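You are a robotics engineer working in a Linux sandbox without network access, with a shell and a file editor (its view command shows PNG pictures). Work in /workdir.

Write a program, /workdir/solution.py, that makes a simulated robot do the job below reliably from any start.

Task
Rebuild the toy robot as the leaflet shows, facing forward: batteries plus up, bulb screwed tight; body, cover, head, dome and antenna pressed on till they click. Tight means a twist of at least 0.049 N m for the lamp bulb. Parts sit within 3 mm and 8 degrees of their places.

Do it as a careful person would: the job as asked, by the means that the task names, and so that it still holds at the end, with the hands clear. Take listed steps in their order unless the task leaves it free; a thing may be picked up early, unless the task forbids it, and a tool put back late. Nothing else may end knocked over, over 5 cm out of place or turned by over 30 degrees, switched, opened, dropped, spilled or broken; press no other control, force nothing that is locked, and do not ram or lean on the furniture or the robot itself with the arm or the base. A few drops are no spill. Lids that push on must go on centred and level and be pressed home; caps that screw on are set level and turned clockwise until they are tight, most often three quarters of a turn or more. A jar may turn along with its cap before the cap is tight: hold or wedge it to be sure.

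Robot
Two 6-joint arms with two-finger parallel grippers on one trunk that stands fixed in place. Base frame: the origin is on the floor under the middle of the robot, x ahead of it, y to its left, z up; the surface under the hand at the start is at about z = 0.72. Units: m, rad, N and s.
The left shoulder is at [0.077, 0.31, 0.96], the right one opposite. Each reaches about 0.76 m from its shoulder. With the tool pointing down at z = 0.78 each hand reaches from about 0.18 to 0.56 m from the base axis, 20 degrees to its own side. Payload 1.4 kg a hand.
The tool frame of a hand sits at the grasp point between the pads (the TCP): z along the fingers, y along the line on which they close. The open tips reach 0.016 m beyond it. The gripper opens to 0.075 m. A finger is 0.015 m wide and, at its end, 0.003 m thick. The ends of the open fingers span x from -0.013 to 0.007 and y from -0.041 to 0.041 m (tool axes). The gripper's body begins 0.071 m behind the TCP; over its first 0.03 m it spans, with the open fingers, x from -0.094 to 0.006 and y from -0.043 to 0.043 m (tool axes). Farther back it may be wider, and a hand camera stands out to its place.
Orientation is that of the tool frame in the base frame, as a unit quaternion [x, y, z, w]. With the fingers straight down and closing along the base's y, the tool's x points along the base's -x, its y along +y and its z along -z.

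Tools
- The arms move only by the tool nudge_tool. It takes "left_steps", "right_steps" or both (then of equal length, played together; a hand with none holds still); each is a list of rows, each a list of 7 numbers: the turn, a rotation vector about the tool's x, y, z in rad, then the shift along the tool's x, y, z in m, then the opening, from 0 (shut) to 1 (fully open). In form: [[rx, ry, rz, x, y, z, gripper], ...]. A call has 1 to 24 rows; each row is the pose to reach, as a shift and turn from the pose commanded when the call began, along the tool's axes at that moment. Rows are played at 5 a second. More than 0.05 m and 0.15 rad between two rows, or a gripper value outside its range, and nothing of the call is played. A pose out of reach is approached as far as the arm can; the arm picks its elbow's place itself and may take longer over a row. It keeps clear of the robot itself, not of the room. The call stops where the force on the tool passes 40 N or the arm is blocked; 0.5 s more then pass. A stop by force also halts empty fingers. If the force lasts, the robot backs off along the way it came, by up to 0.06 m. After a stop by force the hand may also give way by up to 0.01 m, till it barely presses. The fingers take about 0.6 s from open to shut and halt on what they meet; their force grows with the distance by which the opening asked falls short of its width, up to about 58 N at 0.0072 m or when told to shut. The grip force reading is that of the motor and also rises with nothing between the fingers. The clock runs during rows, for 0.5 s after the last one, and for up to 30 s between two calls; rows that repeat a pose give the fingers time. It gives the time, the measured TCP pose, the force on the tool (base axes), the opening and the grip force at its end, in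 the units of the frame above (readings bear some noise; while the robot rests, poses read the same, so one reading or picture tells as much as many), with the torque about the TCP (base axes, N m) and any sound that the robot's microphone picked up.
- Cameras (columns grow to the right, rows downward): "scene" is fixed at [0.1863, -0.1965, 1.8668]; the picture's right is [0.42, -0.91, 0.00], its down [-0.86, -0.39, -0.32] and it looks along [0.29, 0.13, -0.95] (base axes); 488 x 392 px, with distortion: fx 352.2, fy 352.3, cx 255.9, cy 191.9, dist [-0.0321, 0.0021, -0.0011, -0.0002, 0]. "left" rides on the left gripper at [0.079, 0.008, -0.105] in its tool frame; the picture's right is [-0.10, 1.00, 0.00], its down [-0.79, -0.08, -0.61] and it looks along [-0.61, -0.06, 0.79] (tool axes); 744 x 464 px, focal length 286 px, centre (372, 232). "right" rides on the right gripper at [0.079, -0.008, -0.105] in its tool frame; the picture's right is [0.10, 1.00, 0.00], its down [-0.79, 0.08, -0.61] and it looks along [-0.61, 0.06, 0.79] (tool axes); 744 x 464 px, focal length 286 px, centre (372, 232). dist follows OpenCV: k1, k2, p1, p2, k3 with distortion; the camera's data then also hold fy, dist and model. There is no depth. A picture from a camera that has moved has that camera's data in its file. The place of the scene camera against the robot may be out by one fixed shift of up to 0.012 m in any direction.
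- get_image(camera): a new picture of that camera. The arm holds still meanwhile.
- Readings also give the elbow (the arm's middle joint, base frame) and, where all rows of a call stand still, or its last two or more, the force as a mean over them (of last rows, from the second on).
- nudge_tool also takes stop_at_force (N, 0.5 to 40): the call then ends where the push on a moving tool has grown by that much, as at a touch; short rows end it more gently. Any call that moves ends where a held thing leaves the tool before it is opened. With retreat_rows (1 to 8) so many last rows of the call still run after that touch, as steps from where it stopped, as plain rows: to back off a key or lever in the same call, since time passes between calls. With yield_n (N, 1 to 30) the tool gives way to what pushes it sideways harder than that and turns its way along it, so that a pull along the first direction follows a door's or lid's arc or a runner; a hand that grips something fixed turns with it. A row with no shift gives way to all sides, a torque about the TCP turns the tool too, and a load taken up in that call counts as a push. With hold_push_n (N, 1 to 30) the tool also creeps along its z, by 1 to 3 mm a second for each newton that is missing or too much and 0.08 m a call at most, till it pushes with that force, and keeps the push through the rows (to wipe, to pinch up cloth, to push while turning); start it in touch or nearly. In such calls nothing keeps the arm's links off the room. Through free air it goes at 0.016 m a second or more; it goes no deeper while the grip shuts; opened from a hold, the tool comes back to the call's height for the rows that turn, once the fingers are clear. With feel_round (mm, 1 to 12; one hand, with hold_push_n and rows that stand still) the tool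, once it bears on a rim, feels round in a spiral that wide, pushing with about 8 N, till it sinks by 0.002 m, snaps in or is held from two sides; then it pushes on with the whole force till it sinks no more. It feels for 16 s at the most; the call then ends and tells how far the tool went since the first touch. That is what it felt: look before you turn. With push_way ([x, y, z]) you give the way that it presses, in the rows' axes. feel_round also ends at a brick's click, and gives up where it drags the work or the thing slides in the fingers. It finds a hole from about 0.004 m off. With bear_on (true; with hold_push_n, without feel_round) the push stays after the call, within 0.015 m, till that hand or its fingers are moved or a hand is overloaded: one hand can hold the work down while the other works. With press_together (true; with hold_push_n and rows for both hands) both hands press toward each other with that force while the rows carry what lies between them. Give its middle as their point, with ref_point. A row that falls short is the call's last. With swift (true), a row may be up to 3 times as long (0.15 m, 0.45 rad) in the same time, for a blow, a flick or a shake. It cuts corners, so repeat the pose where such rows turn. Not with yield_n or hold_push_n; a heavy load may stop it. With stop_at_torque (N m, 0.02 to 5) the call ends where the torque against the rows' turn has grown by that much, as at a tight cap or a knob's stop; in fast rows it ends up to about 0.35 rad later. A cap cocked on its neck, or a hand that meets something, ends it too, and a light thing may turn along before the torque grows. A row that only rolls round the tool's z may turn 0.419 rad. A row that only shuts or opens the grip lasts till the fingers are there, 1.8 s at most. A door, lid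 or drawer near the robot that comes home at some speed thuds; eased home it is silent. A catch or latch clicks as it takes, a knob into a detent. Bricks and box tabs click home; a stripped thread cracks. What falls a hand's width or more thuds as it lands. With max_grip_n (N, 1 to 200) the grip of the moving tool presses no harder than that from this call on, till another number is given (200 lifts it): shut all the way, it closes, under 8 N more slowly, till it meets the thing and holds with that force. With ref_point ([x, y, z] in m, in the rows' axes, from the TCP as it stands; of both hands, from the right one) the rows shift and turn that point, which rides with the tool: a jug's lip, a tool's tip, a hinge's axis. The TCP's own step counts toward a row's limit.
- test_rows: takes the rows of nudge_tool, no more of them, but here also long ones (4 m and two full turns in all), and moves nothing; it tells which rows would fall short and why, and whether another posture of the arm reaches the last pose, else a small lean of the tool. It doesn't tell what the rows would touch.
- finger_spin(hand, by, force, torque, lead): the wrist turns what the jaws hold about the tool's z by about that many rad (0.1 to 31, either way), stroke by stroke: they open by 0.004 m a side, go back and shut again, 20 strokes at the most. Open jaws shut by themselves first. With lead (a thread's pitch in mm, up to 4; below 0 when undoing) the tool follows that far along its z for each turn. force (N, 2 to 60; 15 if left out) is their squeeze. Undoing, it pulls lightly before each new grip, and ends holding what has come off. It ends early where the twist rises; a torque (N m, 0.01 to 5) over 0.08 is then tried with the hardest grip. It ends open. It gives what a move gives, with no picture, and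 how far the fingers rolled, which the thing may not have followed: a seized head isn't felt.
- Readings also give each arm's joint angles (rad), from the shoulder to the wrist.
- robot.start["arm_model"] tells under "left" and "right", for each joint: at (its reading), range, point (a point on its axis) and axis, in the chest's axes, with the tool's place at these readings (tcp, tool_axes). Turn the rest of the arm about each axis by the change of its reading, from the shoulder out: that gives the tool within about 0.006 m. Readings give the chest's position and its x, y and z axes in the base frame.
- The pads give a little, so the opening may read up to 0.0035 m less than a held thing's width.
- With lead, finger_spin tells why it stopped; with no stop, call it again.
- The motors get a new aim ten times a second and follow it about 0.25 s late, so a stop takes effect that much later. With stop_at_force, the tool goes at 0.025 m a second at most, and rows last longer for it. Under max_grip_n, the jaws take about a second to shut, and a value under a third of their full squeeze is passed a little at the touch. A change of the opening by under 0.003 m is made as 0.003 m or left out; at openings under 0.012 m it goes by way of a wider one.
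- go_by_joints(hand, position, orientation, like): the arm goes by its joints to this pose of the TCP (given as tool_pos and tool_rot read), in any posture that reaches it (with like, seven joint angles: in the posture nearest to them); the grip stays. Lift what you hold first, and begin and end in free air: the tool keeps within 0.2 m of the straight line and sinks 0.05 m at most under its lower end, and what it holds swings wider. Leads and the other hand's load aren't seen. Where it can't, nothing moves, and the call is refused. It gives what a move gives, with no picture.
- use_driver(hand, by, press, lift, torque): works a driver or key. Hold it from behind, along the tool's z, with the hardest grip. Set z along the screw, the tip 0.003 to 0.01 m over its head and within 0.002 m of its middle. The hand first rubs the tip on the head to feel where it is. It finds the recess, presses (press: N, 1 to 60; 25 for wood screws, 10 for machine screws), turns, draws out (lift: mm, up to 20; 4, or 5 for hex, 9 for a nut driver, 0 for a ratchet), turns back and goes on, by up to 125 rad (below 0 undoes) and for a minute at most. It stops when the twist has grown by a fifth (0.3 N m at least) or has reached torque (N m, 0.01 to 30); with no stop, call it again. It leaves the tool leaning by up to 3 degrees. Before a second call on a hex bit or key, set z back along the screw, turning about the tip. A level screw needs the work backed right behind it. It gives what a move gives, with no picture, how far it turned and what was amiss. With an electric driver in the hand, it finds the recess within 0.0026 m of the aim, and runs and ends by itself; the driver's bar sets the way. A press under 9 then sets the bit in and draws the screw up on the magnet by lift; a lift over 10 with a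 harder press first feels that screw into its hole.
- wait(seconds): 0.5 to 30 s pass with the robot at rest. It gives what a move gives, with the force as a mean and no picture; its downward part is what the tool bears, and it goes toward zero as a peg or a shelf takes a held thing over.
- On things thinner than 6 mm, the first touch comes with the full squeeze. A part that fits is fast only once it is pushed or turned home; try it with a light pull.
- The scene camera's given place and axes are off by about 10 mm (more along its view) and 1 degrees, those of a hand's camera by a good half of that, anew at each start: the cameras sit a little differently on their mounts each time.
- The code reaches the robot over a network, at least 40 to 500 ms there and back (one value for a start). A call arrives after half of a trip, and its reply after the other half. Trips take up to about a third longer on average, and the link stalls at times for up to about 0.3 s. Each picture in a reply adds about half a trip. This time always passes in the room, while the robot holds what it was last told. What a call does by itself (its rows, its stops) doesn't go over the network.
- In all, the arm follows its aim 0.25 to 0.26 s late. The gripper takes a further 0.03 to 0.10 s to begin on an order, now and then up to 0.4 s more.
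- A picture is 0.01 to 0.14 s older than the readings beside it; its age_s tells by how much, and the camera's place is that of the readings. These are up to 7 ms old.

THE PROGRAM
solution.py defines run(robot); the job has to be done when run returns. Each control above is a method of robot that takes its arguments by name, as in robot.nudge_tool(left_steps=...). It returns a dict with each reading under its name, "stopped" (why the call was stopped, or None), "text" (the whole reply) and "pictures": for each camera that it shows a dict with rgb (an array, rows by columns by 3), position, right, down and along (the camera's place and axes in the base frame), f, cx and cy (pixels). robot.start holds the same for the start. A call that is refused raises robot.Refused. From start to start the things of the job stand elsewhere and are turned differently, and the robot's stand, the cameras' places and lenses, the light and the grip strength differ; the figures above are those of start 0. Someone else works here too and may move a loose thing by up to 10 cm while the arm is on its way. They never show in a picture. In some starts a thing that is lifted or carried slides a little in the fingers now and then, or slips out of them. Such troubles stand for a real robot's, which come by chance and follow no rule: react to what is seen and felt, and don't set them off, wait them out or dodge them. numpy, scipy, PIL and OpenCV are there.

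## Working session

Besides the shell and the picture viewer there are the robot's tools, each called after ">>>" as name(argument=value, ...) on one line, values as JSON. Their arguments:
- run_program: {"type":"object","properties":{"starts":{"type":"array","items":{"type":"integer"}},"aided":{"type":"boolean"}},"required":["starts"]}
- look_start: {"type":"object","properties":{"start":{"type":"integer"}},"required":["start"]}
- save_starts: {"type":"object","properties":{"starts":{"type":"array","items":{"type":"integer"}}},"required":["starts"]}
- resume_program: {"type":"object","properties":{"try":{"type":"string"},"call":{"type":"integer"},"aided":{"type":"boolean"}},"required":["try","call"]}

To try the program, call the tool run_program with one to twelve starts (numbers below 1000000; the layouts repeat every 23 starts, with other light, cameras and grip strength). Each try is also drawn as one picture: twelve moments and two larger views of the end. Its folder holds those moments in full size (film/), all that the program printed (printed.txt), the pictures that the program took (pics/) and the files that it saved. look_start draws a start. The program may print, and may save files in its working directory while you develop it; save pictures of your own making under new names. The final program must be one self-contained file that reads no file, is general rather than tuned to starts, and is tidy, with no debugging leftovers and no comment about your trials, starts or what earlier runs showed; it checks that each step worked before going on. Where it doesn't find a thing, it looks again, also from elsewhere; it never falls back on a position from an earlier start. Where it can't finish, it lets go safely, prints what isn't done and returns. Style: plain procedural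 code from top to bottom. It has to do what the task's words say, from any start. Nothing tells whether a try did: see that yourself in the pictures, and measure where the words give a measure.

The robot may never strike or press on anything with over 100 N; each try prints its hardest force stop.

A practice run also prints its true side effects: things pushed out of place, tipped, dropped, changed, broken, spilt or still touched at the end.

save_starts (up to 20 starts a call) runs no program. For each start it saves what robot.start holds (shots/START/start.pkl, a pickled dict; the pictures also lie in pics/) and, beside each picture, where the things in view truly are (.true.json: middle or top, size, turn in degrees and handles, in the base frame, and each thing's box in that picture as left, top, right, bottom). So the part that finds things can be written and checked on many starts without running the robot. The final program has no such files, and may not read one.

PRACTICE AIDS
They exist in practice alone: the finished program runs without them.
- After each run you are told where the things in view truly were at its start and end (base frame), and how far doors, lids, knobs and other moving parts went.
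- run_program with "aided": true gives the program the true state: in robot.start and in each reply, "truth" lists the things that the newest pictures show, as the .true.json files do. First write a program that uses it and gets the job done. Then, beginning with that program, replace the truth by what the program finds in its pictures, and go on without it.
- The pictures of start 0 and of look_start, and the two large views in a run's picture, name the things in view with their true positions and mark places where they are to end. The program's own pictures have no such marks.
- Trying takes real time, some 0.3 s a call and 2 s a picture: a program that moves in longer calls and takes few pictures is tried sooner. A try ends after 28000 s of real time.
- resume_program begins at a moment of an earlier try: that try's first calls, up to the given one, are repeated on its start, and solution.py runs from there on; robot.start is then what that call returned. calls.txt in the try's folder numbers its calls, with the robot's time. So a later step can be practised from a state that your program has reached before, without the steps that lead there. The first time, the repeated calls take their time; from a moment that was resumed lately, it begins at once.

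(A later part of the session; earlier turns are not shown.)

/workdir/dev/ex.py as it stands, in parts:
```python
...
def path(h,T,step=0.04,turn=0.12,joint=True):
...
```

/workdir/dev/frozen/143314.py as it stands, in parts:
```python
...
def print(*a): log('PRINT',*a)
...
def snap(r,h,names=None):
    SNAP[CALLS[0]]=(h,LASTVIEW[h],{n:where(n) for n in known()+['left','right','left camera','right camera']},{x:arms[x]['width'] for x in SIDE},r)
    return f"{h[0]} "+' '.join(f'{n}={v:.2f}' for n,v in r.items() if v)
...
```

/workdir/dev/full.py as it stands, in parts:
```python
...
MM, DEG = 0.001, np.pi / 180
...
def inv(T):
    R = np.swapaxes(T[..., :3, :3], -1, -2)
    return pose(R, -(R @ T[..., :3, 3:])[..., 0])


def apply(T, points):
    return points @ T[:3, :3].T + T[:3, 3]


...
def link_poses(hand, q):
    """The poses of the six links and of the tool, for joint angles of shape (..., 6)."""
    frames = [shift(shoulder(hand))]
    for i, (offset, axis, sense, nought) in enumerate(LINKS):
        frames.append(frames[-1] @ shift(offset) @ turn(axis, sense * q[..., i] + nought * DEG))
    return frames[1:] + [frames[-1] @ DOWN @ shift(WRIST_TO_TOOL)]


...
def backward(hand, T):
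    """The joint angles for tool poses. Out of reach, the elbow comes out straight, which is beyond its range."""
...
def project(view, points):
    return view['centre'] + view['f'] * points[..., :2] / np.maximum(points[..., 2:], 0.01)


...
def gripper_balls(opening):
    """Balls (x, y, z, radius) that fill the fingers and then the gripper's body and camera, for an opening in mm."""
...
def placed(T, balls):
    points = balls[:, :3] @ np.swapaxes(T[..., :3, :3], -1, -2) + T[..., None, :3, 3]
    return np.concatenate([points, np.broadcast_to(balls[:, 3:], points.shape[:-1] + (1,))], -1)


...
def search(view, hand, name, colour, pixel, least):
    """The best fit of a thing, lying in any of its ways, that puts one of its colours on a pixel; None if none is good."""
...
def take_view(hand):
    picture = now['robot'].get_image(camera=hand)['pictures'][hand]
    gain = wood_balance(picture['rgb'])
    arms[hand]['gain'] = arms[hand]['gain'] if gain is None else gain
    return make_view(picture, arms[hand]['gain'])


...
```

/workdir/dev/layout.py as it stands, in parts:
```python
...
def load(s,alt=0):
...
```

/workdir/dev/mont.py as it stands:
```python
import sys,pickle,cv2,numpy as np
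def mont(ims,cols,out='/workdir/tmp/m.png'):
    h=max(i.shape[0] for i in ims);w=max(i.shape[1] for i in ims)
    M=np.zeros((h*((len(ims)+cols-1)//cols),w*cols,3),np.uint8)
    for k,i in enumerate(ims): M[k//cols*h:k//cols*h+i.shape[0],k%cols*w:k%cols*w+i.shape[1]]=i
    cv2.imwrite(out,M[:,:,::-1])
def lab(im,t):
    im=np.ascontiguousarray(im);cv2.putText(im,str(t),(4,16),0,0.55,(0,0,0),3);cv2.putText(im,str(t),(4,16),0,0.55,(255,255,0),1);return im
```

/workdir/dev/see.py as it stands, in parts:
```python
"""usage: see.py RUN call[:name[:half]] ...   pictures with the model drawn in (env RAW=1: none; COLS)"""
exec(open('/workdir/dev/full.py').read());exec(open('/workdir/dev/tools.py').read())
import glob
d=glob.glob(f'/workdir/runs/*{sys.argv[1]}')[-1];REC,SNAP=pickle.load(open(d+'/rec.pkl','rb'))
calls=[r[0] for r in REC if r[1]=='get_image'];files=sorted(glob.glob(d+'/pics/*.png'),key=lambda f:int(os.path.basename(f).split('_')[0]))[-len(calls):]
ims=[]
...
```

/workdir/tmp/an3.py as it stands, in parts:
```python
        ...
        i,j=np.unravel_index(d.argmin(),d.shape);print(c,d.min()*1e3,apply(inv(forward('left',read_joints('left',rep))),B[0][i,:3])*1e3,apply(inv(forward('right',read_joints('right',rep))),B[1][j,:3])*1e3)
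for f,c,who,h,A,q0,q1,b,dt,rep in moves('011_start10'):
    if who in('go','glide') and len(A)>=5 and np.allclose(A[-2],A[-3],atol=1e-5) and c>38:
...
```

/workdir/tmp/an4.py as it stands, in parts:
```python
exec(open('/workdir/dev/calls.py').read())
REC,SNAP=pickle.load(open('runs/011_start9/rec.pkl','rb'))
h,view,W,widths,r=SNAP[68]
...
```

```bash
cd /workdir; export OMP_NUM_THREADS=1 OPENBLAS_NUM_THREADS=1; cat > tmp/fit_self.py <<'E'
exec(open('/workdir/dev/full.py').read())
import pickle,re
from scipy.optimize import least_squares
np.set_printoptions(precision=1,suppress=True,linewidth=170)
D=[];FREE=[]
for s in (106,107):
    for L,Ts,o,t in pickle.load(open(f'runs/015_start{s}/self.pkl','rb')):
        if 'left hand' in t: continue
        m=re.search(r'row (\d+): the arm would meet the other arm; short by ([\d.]+) m and ([\d.]+) rad',t)
        if m and int(m[1])>2 and float(m[3])==0: D.append((L,Ts[int(m[1])-2],Ts[int(m[1])-1],o,float(m[2])))
        elif 'every row' in t: FREE.append((L,Ts[-1]))
print(len(D),len(FREE),np.percentile([d[4] for d in D],[0,25,50,75,100]))
L=np.array([d[0] for d in D]);R=np.array([(d[1]+d[2])/2 for d in D]);O=np.array([d[3] for d in D])
def oldgap(L,R,o):
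    B=[]
    for h,T in (('left',L),('right',R)):
        F=link_poses(h,backward(h,T));e,wr,l=(F[i][:3,3] for i in (2,3,4))
        B.append(np.vstack([placed(T,gripper_balls(o)),np.c_[[e+(wr-e)*k/4 for k in range(5)]+[l],[0.045]*6]]))
    d=cdist(B[0][:,:3],B[1][:,:3])-B[0][:,3:]-B[1][:,3];i,j=np.unravel_index(d.argmin(),d.shape)
    return d.min()*1e3,apply(inv(L),B[0][i,:3])*1e3,apply(inv(R),B[1][j,:3])*1e3
G=[oldgap(l,r,round(o*75)) for l,r,o in zip(L,R,O)];g=np.array([x[0] for x in G])
for o in (0.1,1): print(o,np.percentile(g[O==o],[0,5,25,50,75,95,100]))
for k in np.argsort(g)[::max(1,len(g)//28)]: print(O[k],'%.0f'%g[k],G[k][1],G[k][2])
pickle.dump((L,R,O,FREE),open('tmp/self.pkl','wb'))
E
python tmp/fit_self.py
```

```text
255 114 [0. 0. 0. 0. 0.]
0.1 [-37.6 -28.3 -12.8   6.   28.6  54.6  70.6]
1 [-34.4 -25.9 -13.8  -2.2  14.6  41.7  67. ]
0.1 -38 [ -44.    0. -110.] [  84.    0. -110.]
0.1 -29 [  84.    0. -110.] [ -44.    -0.  -166.3]
1.0 -24 [-32.  12. -77.] [ -8.  34. -77.]
1.0 -22 [ -4.7 -52.  -57. ] [-80.  12. -77.]
1.0 -20 [ -44.     0.  -166.3] [  84.    0. -110.]
1.0 -18 [-42.2 -49.4 -57. ] [  84.    0. -110.]
1.0 -17 [  1.6 -42.9 -13. ] [ -8.  34. -77.]
1.0 -14 [-61.  -48.1 -57. ] [-80.  34. -77.]
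1.0 -13 [  1.6 -42.9 -13. ] [ -8. -34. -77.]
1.0 -11 [-80.  34. -77.] [-23.4  50.7 -57. ]
0.1 -8 [ -8. -34. -77.] [-80.  34. -77.]
0.1 -5 [ -44.     0.  -166.3] [  84.    0. -110.]
0.1 -4 [-80.  34. -77.] [-80. -34. -77.]
0.1 -1 [-80. -34. -77.] [ -44.    0. -110.]
0.1 1 [-80. -34. -77.] [-45.9  13.1 -44. ]
1.0 4 [ -44.     0.  -166.3] [-80.  34. -77.]
1.0 6 [-45.9 -46.6 -44. ] [-80.  34. -77.]
0.1 8 [ -3.6 -16.7 -44. ] [ -8.  34. -77.]
1.0 11 [-80. -34. -77.] [  84.    0. -110.]
0.1 14 [-80.  34. -77.] [-80. -34. -77.]
0.1 16 [ -4.7 -18.5 -57. ] [-80.  34. -77.]
0.1 19 [  84.    0. -110.] [ -44.    -0.  -166.3]
0.1 24 [-80. -34. -77.] [ -8.  34. -77.]
1.0 28 [-80.  34. -77.] [ -8. -34. -77.]
0.1 32 [ -8. -34. -77.] [-80. -34. -77.]
0.1 40 [ -8. -34. -77.] [ -44.    -0.  -166.3]
0.1 43 [-80.  12. -77.] [ -8.  34. -77.]
0.1 54 [ -44.     0.  -166.3] [ -44.     0.  -166.3]
0.1 67 [ -44.     0.  -166.3] [-80.  34. -77.]
```

```bash
cd /workdir; export OMP_NUM_THREADS=1 OPENBLAS_NUM_THREADS=1; cat > tmp/fit_self2.py <<'E'
exec(open('/workdir/dev/full.py').read())
import pickle
from scipy.optimize import least_squares
np.set_printoptions(precision=1,suppress=True,linewidth=170)
L,R,O,FREE=pickle.load(open('tmp/self.pkl','rb'))
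def pts(h,T,x):
    F=link_poses(h,backward(h,T));e,wr,l=(F[i][:,:3,3] for i in (2,3,4))
    a=(T@np.r_[x[0]*MM,0,x[1]*MM,1])[:,:3];b=(T@np.r_[x[2]*MM,0,x[3]*MM,1])[:,:3]
    s=np.linspace(0,1,14)[:,None,None]
    P=np.concatenate([e+(wr-e)*s,wr+(l-wr)*s[::3],a+(b-a)*s]).transpose(1,0,2)
    return P,np.r_[[x[4]]*14,[x[5]]*5,[x[6]]*14]*MM
def res(x,L=L,R=R):
    A,r=pts('left',L,x);B,_=pts('right',R,x)
    return (np.linalg.norm(A[:,:,None]-B[:,None],axis=3)-r[:,None]-r).min((1,2))*1e3
for x0 in ([-44,-166,0,0,50,50,50],[0,-166,0,0,50,50,50],[-44,-166,-44,0,50,50,50],[-44,-166,0,-50,50,50,50]):
    f=least_squares(res,np.array(x0,float),loss='soft_l1',f_scale=3,diff_step=None);r=res(f.x)
    print(f.x,'res pct',np.percentile(r,[0,5,25,50,75,95,100]),'free',np.percentile(res(f.x,np.array([a for a,b in FREE]),np.array([b for a,b in FREE])),[0,5,25]))
E
python tmp/fit_self2.py
```

```text
[-100.6  -13.   157.1   -6.3  -74.9   70.6    9.6] res pct [-51.5 -17.6  -8.2   0.1  10.3  30.4  64.4] free [-47.4 -20.1  -6.9]
[ 111.8  -51.1 -105.2   -6.9 -241.3   70.5    8.2] res pct [-54.4 -19.8  -7.9   0.2  10.4  36.7  65.7] free [-47.9 -20.2  -3. ]
[ -88.5 -168.5   -3.4  -28.1  -31.7   70.5   37.1] res pct [-51.4 -21.1  -9.2  -0.4  13.7  50.1 100.2] free [-65.1 -34.7 -14.8]
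[ -87.4 -159.4    2.6  -29.2    7.8   70.2   37.2] res pct [-50.8 -21.9  -9.8  -0.2  13.2  49.3  97.2] free [-69.1 -36.2 -13.7]
```

```bash
cd /workdir; export OMP_NUM_THREADS=1 OPENBLAS_NUM_THREADS=1; cat > tmp/fit_self3.py <<'E'
exec(open('/workdir/dev/full.py').read())
import pickle
from scipy.optimize import least_squares
np.set_printoptions(precision=0,suppress=True,linewidth=170)
L,R,O,FREE=pickle.load(open('tmp/self.pkl','rb'));n=len(L)
L=np.r_[L,[a for a,b in FREE]];R=np.r_[R,[b for a,b in FREE]]
FL=np.array(link_poses('left',backward('left',L)));FR=np.array(link_poses('right',backward('right',R)))
def run(links,x0):
    def res(x):
        x=x.reshape(-1,4);p=np.c_[x[:,:3]*MM,np.ones(len(x))]
        A=np.einsum('knij,kj->nki',FL[links],p)[...,:3];B=np.einsum('knij,kj->nki',FR[links],p)[...,:3]
        d=(np.linalg.norm(A[:,:,None]-B[:,None],axis=3)*1e3-x[:,3,None]-x[:,3]).min((1,2));d[n:]=np.minimum(d[n:],0)
        return np.r_[d,0.03*(x-x0).ravel()]
    f=least_squares(res,x0.ravel(),loss='soft_l1',f_scale=3,max_nfev=120);return f.cost,f.x.reshape(-1,4),res(f.x)
rng=np.random.default_rng(0);best=None
links=[6,6,6,6,6,6,4,4,3,3,2]
X=np.array([[0,0,0,30],[-20,0,-40,40],[-44,30,-80,45],[-44,-30,-80,45],[-44,0,-120,45],[30,0,-110,30],[0,0,0,50],[30,0,0,40],[0,0,0,50],[0,0,-40,50],[200,0,60,50]],float)
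for k in range(10):
    c=run(links,(best[1] if best and k%2 else X)+rng.normal(0,12,X.shape)*[1,1,1,0.3])
    if not best or c[0]<best[0]: best=c;print(k,c[0],np.percentile(c[2][:n],[0,5,25,50,75,95,100]),c[2][n:len(L)].min(),flush=True)
print(np.c_[links,best[1]])
E
time python tmp/fit_self3.py
```

```text
0 3146.217511305032 [-16.  -9.  -4.  -0.   5.  17.  39.] -9.221176531946384
1 2779.5077993420064 [-23. -11.  -3.   0.   4.  13.  37.] -7.140477452321072
3 2079.5850759552955 [-16.  -7.  -3.   0.   3.  11.  31.] -6.350236958293554
5 1713.9346708889666 [-11.  -6.  -3.  -0.   3.   9.  34.] -7.207236706114777
[[   6.   53.  -93.   -5.    7.]
 [   6.   -9.   62.  -58.   12.]
 [   6.  -88.   43.  -48.   10.]
 [   6.  -92.   17.  -91.   10.]
 [   6.  -85.  -50.  -54.   13.]
 [   6.   90.    4. -121.   12.]
 [   4.   -4.   -0.  -10.   33.]
 [   4.   71.    1.   -7.   28.]
 [   3.   66.    2.  -55.   32.]
 [   3.  -29.  -22.   -0.   25.]
 [   2.  244.   -1.   58.   52.]]
real	0m29.357s
user	0m29.312s
sys	0m0.040s
```

```bash
cd /workdir; export OMP_NUM_THREADS=1 OPENBLAS_NUM_THREADS=1; cat > tmp/balls.py <<'E'
exec(open('/workdir/dev/full.py').read());exec(open('/workdir/dev/tools.py').read())
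import glob
ims=[]
for run,c in (('014_start2',77),('014_start13',75),('011_start10',75),('011_start9',271)):
    d='/workdir/runs/'+run;REC,SNAP=pickle.load(open(d+'/rec.pkl','rb'))
    calls=[r[0] for r in REC if r[1]=='get_image'];files=sorted(glob.glob(d+'/pics/*.png'),key=lambda f:int(os.path.basename(f).split('_')[0]))[-len(calls):]
    c=min(k for k in SNAP if k>=c and SNAP[k][0]=='right');rgb=cv2.imread(files[calls.index(c)])[:,:,::-1].copy();h,view,W,widths,r=SNAP[c]
    rgb=(255*(rgb/255.)**0.6).astype(np.uint8)
    B=placed(inv(W['right camera'])@W['left'],gripper_balls(round(widths['left']*1e3)))
    for b in B:
        if b[2]>0.03 and b[3]>0.005: cv2.circle(rgb,tuple(project(view,b[None,:3])[0].astype(int).tolist()),int(b[3]/b[2]*view['f']),(255,255,0),1)
    ims.append(lab(rgb[::-1,::-1],c))
mont(ims,2)
E
python tmp/balls.py
```

```text
(no output)
```

View /workdir/tmp/m.png

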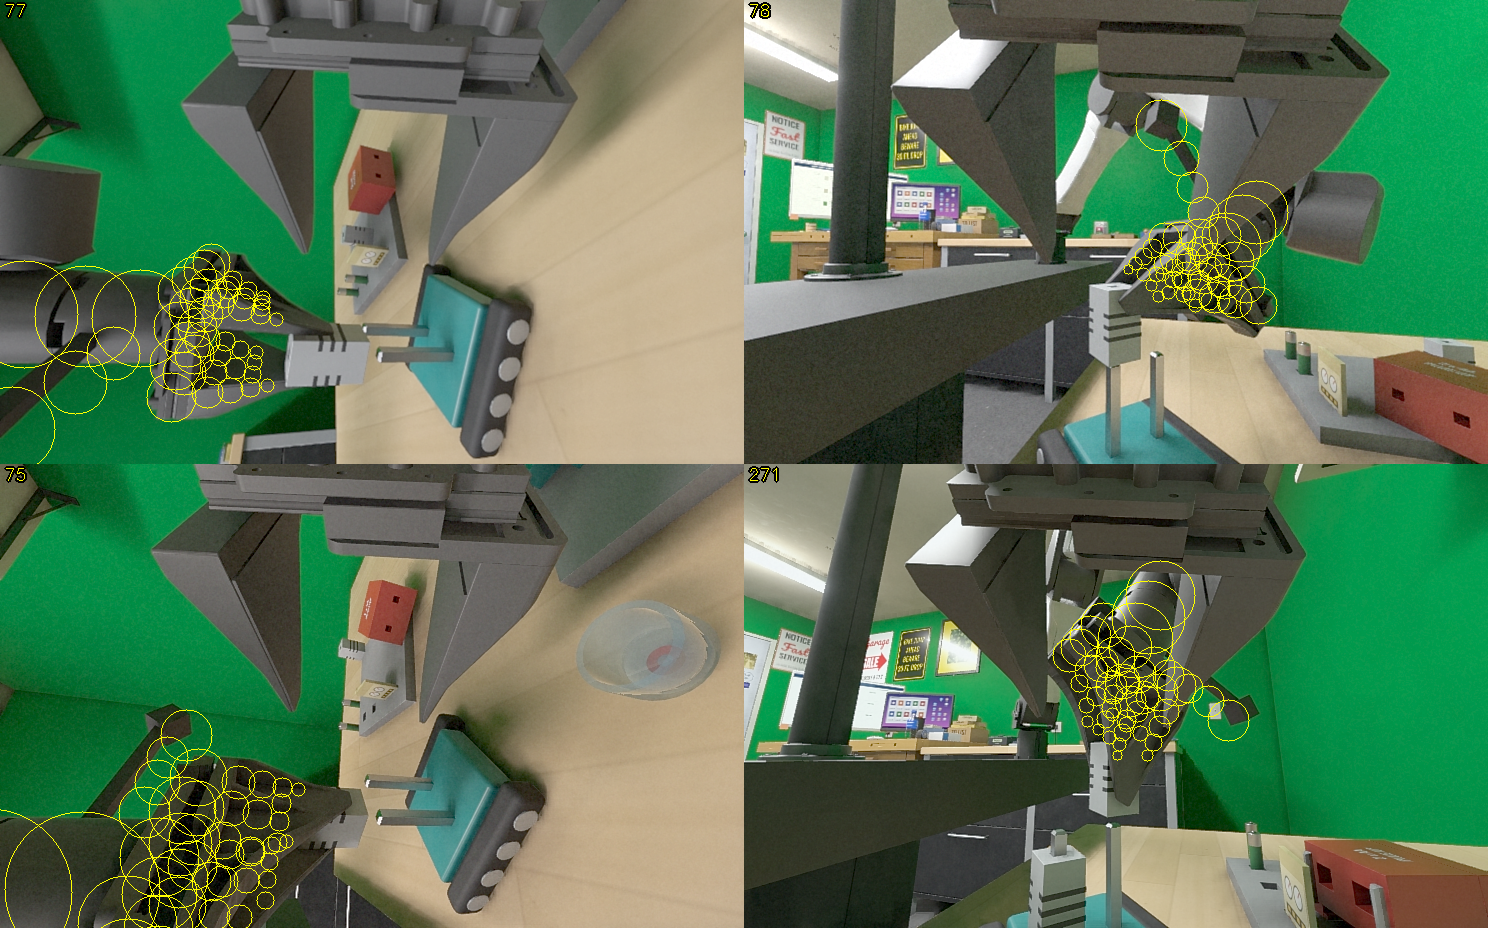

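```bash
cd /workdir; grep -h 'panel' runs/014_start2/log.txt | grep -o '^\[[0-9]*\|panel[= ]q*[0-9.]*' | tr '\n' ' '; echo; sed -n '/STEP 3/,$p' runs/014_start2/log.txt | grep look: | cut -c1-200; echo; grep -v ' look:' runs/014_start13/log.txt | cut -c1-200 | sed -n '/STEP 3/,$p'
```

```text
[14 panel q0.65 [16 panel=0.82 [22 panel=0.76 [24 panel=0.75 [29 panel=0.78 [37 panel=0.73 [40 panel=0.73 [56 panel=0.76 [102 panel=0.95 [106 panel=0.90 [145 panel=0.94 [148 panel=0.21 [151 panel=0.72 [156 panel=0.30 [159 panel=0.26 [173 panel q0.58 [176 panel=0.43 [178 panel=0.43 
[145 294s]  look: l tray=0.92 body=0.90 battery 1=0.78 panel=0.94
[148 304s]  look: l body=0.37 tray=0.95 panel=0.21
[151 311s]  look: l tray=0.92 body=0.91 battery 1=0.82 panel=0.72
[156 330s]  look: r body=0.85 panel=0.30
[159 335s]  look: r body=0.86 panel=0.26
[166 351s] look: r body=0.75
[168 362s]  look: r body=0.81
[173 370s]  look: r base=0.69 body=0.83 bulb=0.83
[176 378s]  look: r tray=0.77 base=0.79 leg 1=0.73 leg 2=0.82 body=0.84 battery 2=0.65 panel=0.43 cover=0.77 head=0.79 bulb=0.77 dome=0.73 antenna=0.73
[178 380s]  look: r tray=0.72 base=0.79 leg 1=0.73 leg 2=0.81 body=0.83 battery 2=0.71 panel=0.43 cover=0.76 head=0.78 bulb=0.78 dome=0.74 antenna=0.72

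[129 278s] ======== STEP 3 ('body', 'base', (0, 0, 80), 0)
[129 278s] inspect body
[130 284s]  aim_camera: left dist 0.187 tilt 40
[133 291s]  aim_camera: left dist 0.186 tilt 40
[135 297s]  aim_camera: left dist 0.186 tilt 40
[136 297s] inspect: body True doubt 2.0 rivals 1 est [586, 70, 761] y123 t90 true [574, 63, 762] y122 t90
[136 297s] plan: body cost 6.9 left w70 lean 45>45 last False to [0.32 0.23 0.76] pad [ 7. 14. 35.]
[136 297s] take_hold body
[140 310s]  bring 1 [-0.1 -0.1 -0.0 -0.3 1.5 0.0] > [0.1 -0.1 -0.1 -0.8 0.4 -0.3]
[142 315s]  glide: [0.4 -0.2 0.0 0.4 -0.2 -0.8] F[-1.3, 0.9, 0.5]
[143 316s] take_hold: width 69.6/70.0 force 34.6 off [-0.0 0.3 0.1 0.3 0.0 0.8]
[144 319s] glide: [0.1 0.5 -0.1 -2.3 -0.3 -1.4] F[-1.9, 0.3, -1.8]
[145 319s] check_hold body 0.78 moved [-1.1 1.2 0.1 -0.3 0.2 1.4] w69.6 est [589, 69, 792] y124 t89 true [576, 62, 793] y122 t90
[145 319s] plan: body cost 5.1 left w70 lean 46>44 last False to [0.32 0.23 0.76] pad [ 9. 15. 35.]
[145 319s] put_down body
[148 332s]  check_hold body 0.79 moved [0.6 -0.2 0.1 -0.1 -0.1 0.0] w69.6 est [309, 270, 783] y59 t90 true [300, 267, 782] y153 t91
[149 335s]  glide: [-0.0 -0.5 -0.4 0.1 -0.2 -4.1] F[-0.6, -0.4, -1.7]
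[149 335s]  let_go body
[152 341s]   glide: [0.2 0.2 0.0 -1.3 0.7 -1.3] F[0.8, -0.2, -0.5]
[152 341s]  let_go: est [310, 270, 761] y-1 t90 true [300, 267, 782] y153 t91
[153 341s] put_down: est [311, 271, 759] y22 t90 true [302, 267, 759] y51 t90
[153 341s] inspect body
[154 347s]  aim_camera: left dist 0.186 tilt 40
[155 347s] inspect: body True doubt 1.7 rivals 0 est [311, 271, 759] y1 t90 true [302, 267, 759] y51 t90
[155 347s] plan: body cost 1.5 left w52 lean 67>22 last True to [ 0.32 -0.04  0.8 ] pad [32.  0. 36.]
[155 347s] take_hold body
[157 355s] PRINT Trying again: the left arm has no clear way.
[157 355s] recover 
[157 355s] inspect body
[158 358s]  aim_camera: left dist 0.186 tilt 40
[159 358s] inspect: body True doubt 1.7 rivals 0 est [311, 271, 759] y0 t90 true [302, 267, 759] y51 t90
[159 358s] plan: body cost 1.5 left w52 lean 67>22 last True to [ 0.32 -0.04  0.8 ] pad [32.  0. 36.]
[159 358s] take_hold body
[159 358s] PRINT Trying again: the left arm has no clear way.
[159 358s] recover 
[159 358s] inspect body
[160 361s]  aim_camera: left dist 0.186 tilt 40
[161 361s] inspect: body True doubt 1.6 rivals 0 est [311, 270, 759] y2 t90 true [302, 267, 759] y51 t90
[161 361s] plan: body cost 1.5 left w52 lean 67>22 last True to [ 0.32 -0.04  0.8 ] pad [32.  0. 36.]
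[161 361s] take_hold body
[161 361s] PRINT Trying again: the left arm has no clear way.
[161 361s] recover 
```

```bash
cd /workdir; cat src/c_vision.py; cat dev/layout.py
```

```text
# ---------------------------------------------------------------- Fitting a shape to a picture

WOOD_TINT = np.array([0.19, -0.42])
MARGIN = 40


def chroma(rgb):
    level = np.log(rgb + np.float32(6))
    return level[..., 0] - level[..., 1], level[..., 2] - level[..., 1]


def ramp(x, nought, one):
    return np.clip((x - nought) / (one - nought), 0, 1)


def wood_balance(rgb):
    """The gains that give the table top its usual tint and brightness, or None if too little of it shows."""
    pixels = cv2.blur(rgb, (5, 5))[::5, ::5].reshape(-1, 3).astype(np.float32)
    u, v = chroma(pixels)
    wood = pixels[(u > 0.04) & (u < 0.42) & (v < -0.2) & (v > -0.8) & (pixels[:, 1] > 50)]
    if len(wood) < 0.08 * len(pixels):
        return None
    wood = wood[wood[:, 1] > np.percentile(wood[:, 1], 40)]
    red, blue = np.exp(WOOD_TINT - np.median(chroma(wood), 1))
    return np.array([red, 1, blue]) * 145 / np.median(wood[:, 1])


def colour_maps(image):
    """For each colour's name, how well each pixel agrees with it (0 to 255)."""
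    u, v = chroma(image)
    light = np.maximum(np.maximum(image[..., 0], image[..., 1]), image[..., 2])
    cool = v - 0.55 * np.minimum(u, 0)
    around = cv2.morphologyEx(light, cv2.MORPH_CLOSE, np.ones((11, 11), np.uint8))
    plain = ramp(np.abs(u), 0.65, 0.35)
    maps = dict(
        any=plain, steel=0.85 * plain * ramp(v, -0.9, -0.6),
        grey=plain * ramp(u, 0.2, 0.12) * ramp(cool, -0.34, -0.22) * ramp(light, 15, 40),
        dark=ramp(light, 85, 55) * ramp(np.abs(u), 0.9, 0.5),
        stripe=plain * ramp(light / (around + 1), 0.8, 0.6) * ramp(around, 40, 60) * ramp(cool, -0.45, -0.25),
        red=ramp(u, 0.35, 0.6) * ramp(v, -0.85, -0.5),
        teal=ramp(u, -0.35, -0.7) * ramp(v, -0.6, -0.35),
        orange=ramp(u, 0.2, 0.35) * ramp(v, -0.7, -1.0),
        yellow=ramp(u, 0.6, 0.4) * ramp(u, -0.65, -0.35) * ramp(v, -0.3, -0.6),
        green=ramp(u, 0, -0.22) * ramp(v, -0.28, -0.45),
        cream=ramp(u, 0.175, 0.13) * ramp(u, -0.3, -0.1) * ramp(v, -0.18, -0.3),
        glass=plain * ramp(u, 0.13, 0.05) * ramp(cool, -0.38, -0.26))
    return np.stack([(255 * maps[name]).astype(np.uint8) for name in COLOURS])


def make_view(picture, gain):
    soft = cv2.GaussianBlur(picture['rgb'].astype(np.float32) * np.float32(gain), (0, 0), 0.6)
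    level = np.sqrt(cv2.GaussianBlur(soft, (0, 0), 2.0) / 110 + 0.12)
    gx, gy = (cv2.Scharr(soft, -1, *order, scale=1 / 32) / level for order in ((1, 0), (0, 1)))
    grain = max(1.6, 2.2 * float(np.percentile(np.linalg.norm(gx[::3, ::3], axis=2), 35)))
    return dict(gx=gx, gy=gy, grain=grain, colours=colour_maps(soft), f=picture['f'],
                centre=np.array([picture['cx'], picture['cy']]) - 0.5, size=np.array(soft.shape[1::-1]))


def project(view, points):
    return view['centre'] + view['f'] * points[..., :2] / np.maximum(points[..., 2:], 0.01)


def hidden(screens, eye, points, grow):
    """Which points lie behind the screens as seen from the eye, all in the screens' frame."""
    out = np.zeros(len(points), bool)
    far = np.linalg.norm(points - eye, axis=1)
    rays, to = (points - eye) / far[:, None], screens['middles'] - eye
    along = to @ rays.T
    close = ((to * to).sum(1)[:, None] - along ** 2 < (screens['radii'][:, None] + grow) ** 2) & (along - screens['radii'][:, None] < far)
    for k in np.flatnonzero(close.any(1)):
        near, planes = np.flatnonzero(close[k] & ~out), screens['planes'][k]
        slope = rays[near] @ planes[:, :3].T + 1e-12
        t = -(planes[:, :3] @ eye + planes[:, 3] + 0.12 * MM - grow) / slope
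        out[near] = np.where(slope < 0, t, 0).max(1) < np.minimum(np.where(slope >= 0, t, 9).min(1), far[near] - 0.3 * MM)
    return out


def in_sight(view, model, T, points, others):
    """Which points of a model at T (in the camera's frame) show. The others are (screens, the camera's pose among them, margin)."""
    points = apply(T, points)
    pixels = project(view, points)
    seen = (points[:, 2] > 0.02) & (pixels > 3).all(1) & (pixels < view['size'] - 4).all(1)
    for screens, camera, grow in [(model['screens'], inv(T), 0.0), *others]:
        seen[seen] = ~hidden(screens, camera[:3, 3], apply(camera, points[seen]), grow)
    return seen


def outline(view, model, T, others=()):
    """The edge points that show: their places in the model, their normals in the picture and their weights."""
    edges = model['edges']
    rays = unit(inv(T)[:3, 3] - edges[:, :3])
    a, b = (rays * edges[:, 6:9]).sum(1), (rays * edges[:, 9:12]).sum(1)
    crease = (np.maximum(a, b) > 0.12) & ((a + b > 0.3) | (a * b < 0))
    keep = np.flatnonzero(np.where(edges[:, 12] > 0, crease, a * b < 0))
    keep = keep[in_sight(view, model, T, edges[keep, :3], others)]
    edges, rays = edges[keep], rays[keep]
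    across, outward = np.cross(edges[:, 3:6], rays), edges[:, 6:9] + edges[:, 9:12]
    normals = np.where(edges[:, 12:13] > 0, across, outward - rays * (outward * rays).sum(1)[:, None]) @ T[:3, :3].T
    nearness = np.minimum(1, 0.16 / apply(T, edges[:, :3])[:, 2])
    return edges[:, :3], unit(normals[:, :2]), edges[:, 13] * np.linalg.norm(across, axis=1) * nearness


def skin_points(view, model, T, others, most):
    """The skin points that show, their colours and their weights; a rare colour counts for more."""
    skin = model['skin']
    facing = (unit(inv(T)[:3, 3] - skin[:, :3]) * skin[:, 3:6]).sum(1)
    keep = np.flatnonzero((facing > 0.2) & (skin[:, 6] > 0))[:most]
    keep = keep[in_sight(view, model, T, skin[keep, :3], others)]
    colour = skin[keep, 6].astype(int)
    return skin[keep, :3], colour, facing[keep] / np.sqrt(np.bincount(colour, minlength=1)[colour] + 4)


def colour_share(view, model, T, others=()):
    points, colour, weight = skin_points(view, model, T, others, 500)
    u, v = np.round(project(view, apply(T, points))).astype(int).T
    return view['colours'][colour, v, u] @ weight / 255 / (weight.sum() + 0.05)


def edge_strength(view, across, along):
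    power = np.einsum('...i,...i', across, across) - 2 * np.einsum('...i,...i', along, along)
    slope = np.maximum(np.sqrt(np.maximum(power, 0)) - 0.7 * view['grain'], 0)
    return slope / (slope + 2 * view['grain'])


def scan(view, pixels, normals, reach):
    """The four strongest edges of the picture along each normal: their offsets in pixels and their strengths."""
    steps = np.arange(-reach, reach + 0.1, 0.5)
    line = pixels[:, None] + steps[:, None] * normals[:, None]
    lines = [(line + aside * normals[:, None, ::-1] * [1, -1]).astype(np.float32) for aside in (-1.2, 0, 1.2)]
    gx, gy = (sum(cv2.remap(view[name], at, None, cv2.INTER_CUBIC) for at in lines) / 3 for name in ('gx', 'gy'))
    nx, ny = normals.T.astype(np.float32)[:, :, None, None]
    across, along = gx * nx + gy * ny, gx * ny - gy * nx
    slope = np.linalg.norm(across, axis=2)
    before, here, after = slope[:, :-2], slope[:, 1:-1], slope[:, 2:]
    strength = edge_strength(view, across, along)[:, 1:-1] * ((here > before) & (here >= after))
    strength *= np.minimum(1, 2.5 * here / (cv2.dilate(slope, np.ones((1, 11), np.uint8))[:, 1:-1] + 1e-6)) ** 2
    offset = steps[1:-1] + 0.25 * (before - after) / np.minimum(before - 2 * here + after, -1e-6)
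    best = np.argsort(-strength, 1)[:, :4]
    strength = np.take_along_axis(strength, best, 1)
    return np.where(strength > 0, np.take_along_axis(offset, best, 1), 99), strength


def fit(view, model, T, prior, others=(), expected=None, widths=(2.5, 1.4, 0.8)):
    """Moves a model from T till its edges lie on the picture's, held back by the prior covariance round the expected pose.

    Gives the pose, what the picture alone tells about it (information and pull), how much of the model shows,
    and the shares of its edges and colours that agree.
    """
    expected, firm = T if expected is None else expected, np.linalg.inv(prior)
    for width in widths:
        points, normals, weight = outline(view, model, T, others)
        if len(points) < 5:
            return dict(pose=T, shown=0.0, edges=0.0, colours=0.0, score=0.0)
        placed = apply(T, points)
        push = view['f'] / placed[:, 2:] * np.c_[normals, -(normals * placed[:, :2]).sum(1) / placed[:, 2]] @ T[:3, :3]
        J = np.c_[np.cross(points, push), push]
        offset, strength = scan(view, project(view, placed), normals, 2.5 * width + 1.5)
        back, step = firm @ untwist(inv(T) @ expected), np.zeros(6)
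        for sigma in np.array([1, 1, 0.85, 0.7, 0.7]) * width:
            likely = strength * np.exp(-0.5 * ((offset - (J @ step)[:, None]) / sigma) ** 2)
            total = likely.sum(1) + 1e-9
            trust = weight * total / (total + 0.15) * 0.5 / sigma ** 2
            information, pull = J.T @ (J * trust[:, None]), J.T @ (trust * (likely * offset).sum(1) / total)
            step = np.linalg.solve(firm + information, back + pull)
        T = T @ twist(step)
    hit = (np.minimum(1, 2.2 * strength) * np.exp(-0.5 * ((offset - (J @ step)[:, None]) / 0.8) ** 2)).max(1)
    edges, colours = hit @ weight / (weight.sum() + 2), colour_share(view, model, T, others)
    return dict(pose=T, information=information, pull=pull - information @ step, shown=weight.sum(), edges=edges, colours=colours,
                score=0.65 * edges + 0.35 * colours)


def coarse_maps(view):
    """Half-size maps of the edges in eight directions and of the colours, widened so that near misses still count."""
    if 'coarse' not in view:
        maps = []
        for c, s in np.float32([(np.cos(a), np.sin(a)) for a in np.arange(8) * np.pi / 8]):
            strength = edge_strength(view, view['gx'] * c + view['gy'] * s, view['gx'] * s - view['gy'] * c)
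            strength = cv2.GaussianBlur(cv2.dilate(strength, np.ones((3, 3), np.uint8)), (0, 0), 1.0)
            maps.append((strength - 0.5 * cv2.blur(strength, (15, 15)))[::2, ::2])
        maps += [cv2.GaussianBlur(m, (0, 0), 0.8)[::2, ::2] / np.float32(255) for m in view['colours']]
        view['coarse'] = np.pad(np.stack(maps), ((0, 0), (MARGIN, MARGIN), (MARGIN, MARGIN)))
    return view['coarse']


def slide(view, model, T, reach, others=(), peaks=1):
    """Slides a model over the picture by up to so many pixels; gives the best pairs of score and pose."""
    points, normals, weight = outline(view, model, T, others)
    if len(points) < 8:
        return []
    skin, colour, share = skin_points(view, model, T, others, 160)
    few = slice(None, None, len(points) // 220 + 1)
    layers = np.r_[np.round(np.arctan2(normals[few, 1], normals[few, 0]) * 8 / np.pi).astype(int) % 8, 8 + colour]
    weights = np.float32(np.r_[1.3 * weight[few] / (weight[few].sum() + 3), 0.5 * share / (share.sum() + 0.1)])
    half = min(MARGIN - 1, int(reach / 2))
    u, v = np.round(project(view, apply(T, np.vstack([points[few], skin]))) / 2).astype(int).T + MARGIN - half
    windows = np.lib.stride_tricks.sliding_window_view(coarse_maps(view), (2 * half + 1,) * 2, (1, 2))
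    score = np.tensordot(weights, windows[layers, v, u], 1)
    tops = np.argwhere(score >= cv2.dilate(score, np.ones((5, 5), np.uint8)))
    scale = 2 * apply(T, model['middle'])[2] / view['f']
    return [(score[i, j], shift([(j - half) * scale, (i - half) * scale, 0]) @ T) for i, j in tops[np.argsort(-score[tuple(tops.T)])[:peaks]]]
"""puts the true layout of a saved start into the filter (exec'd after full.py, tools.py)"""
import json,glob
from fake import Fake
def true_pose(kind,c,yaw,tilt,alt=0):
    m=model_of(kind)
    if tilt<3: R=turn(2,yaw*DEG)
    elif kind in ROUND: R=turn(2,(yaw+180*alt)*DEG)@turn(0,tilt*DEG)
    elif kind=='leg': R=turn(2,yaw*DEG)@turn(0 if c[2]-0.72>0.014 else 1,np.pi/2)
    else: R=turn(2,yaw*DEG)@turn(0,tilt*DEG)
    T=shift(c)@R@shift(-m['middle'])
    low=apply(T,m['corners'])[:,2].min()
    return rise(max(0,TABLE-low))@T
def load(s,alt=0):
    begin(Fake(globals(),s));now.pop('shop',None);T={}
    for f in glob.glob(f'/workdir/shots/{s}/pics/*.true.json'):
        d=json.load(open(f)); d=d if isinstance(d,list) else d['things']
        for t in d: T[t['name'],tuple(t['centre'])]=t
    for k,c,yaw,tilt in truth_list(T.values()):
        n=[p for p in PARTS if kind_of(p)==k and p not in frames]
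        if n: enter(n[0],'room',true_pose(k,c,yaw,tilt,alt),spread(.1,.1))
    for kept,foam,b in BERTHS:
        if kept in frames: enter(foam,'room',where(kept)@shift(np.multiply(b,-MM)),spread(.1,.1)); frames[foam]['pose'][2,3]=TABLE
    now['shop']=where('rack')
```

```bash
cd /workdir && wc -l src/*.py && ls dev runs
```

```text
  172 src/a_geometry.py
  178 src/b_shapes.py
  202 src/c_vision.py
  165 src/d_world.py
  129 src/e_room.py
  165 src/f_motion.py
  336 src/g_sight.py
  154 src/h_plan.py
  256 src/i_skills.py
   80 src/j_run.py
 1837 total
dev:
__pycache__
calls.py
closeups.py
ex.py
fake.py
frozen
full.py
harness.py
kin.py
layout.py
meas.py
mk.sh
mont.py
pm.py
rect.py
rep.sh
replay.py
run_survey.py
see.py
shape.py
shots.py
t_joint.py
t_map.py
t_plan.py
t_self.py
t_survey.py
t_touch.py
tools.py

runs:
003_start9
004_start9
005_start9
006_start9
007_start1
007_start2
007_start3
008_start0
008_start1
008_start10
008_start3
009_start0
009_start9
010_start23
010_start24
010_start25
010_start27
010_start29
010_start31
010_start32
010_start33
010_start35
010_start39
010_start43
010_start44
011_start10
011_start7
011_start9
012_start100
012_start101
012_start102
012_start103
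013_start101
013_start102
013_start103
014_start1
014_start10
014_start104
014_start105
014_start13
014_start2
014_start3
014_start4
015_start106
015_start107
```

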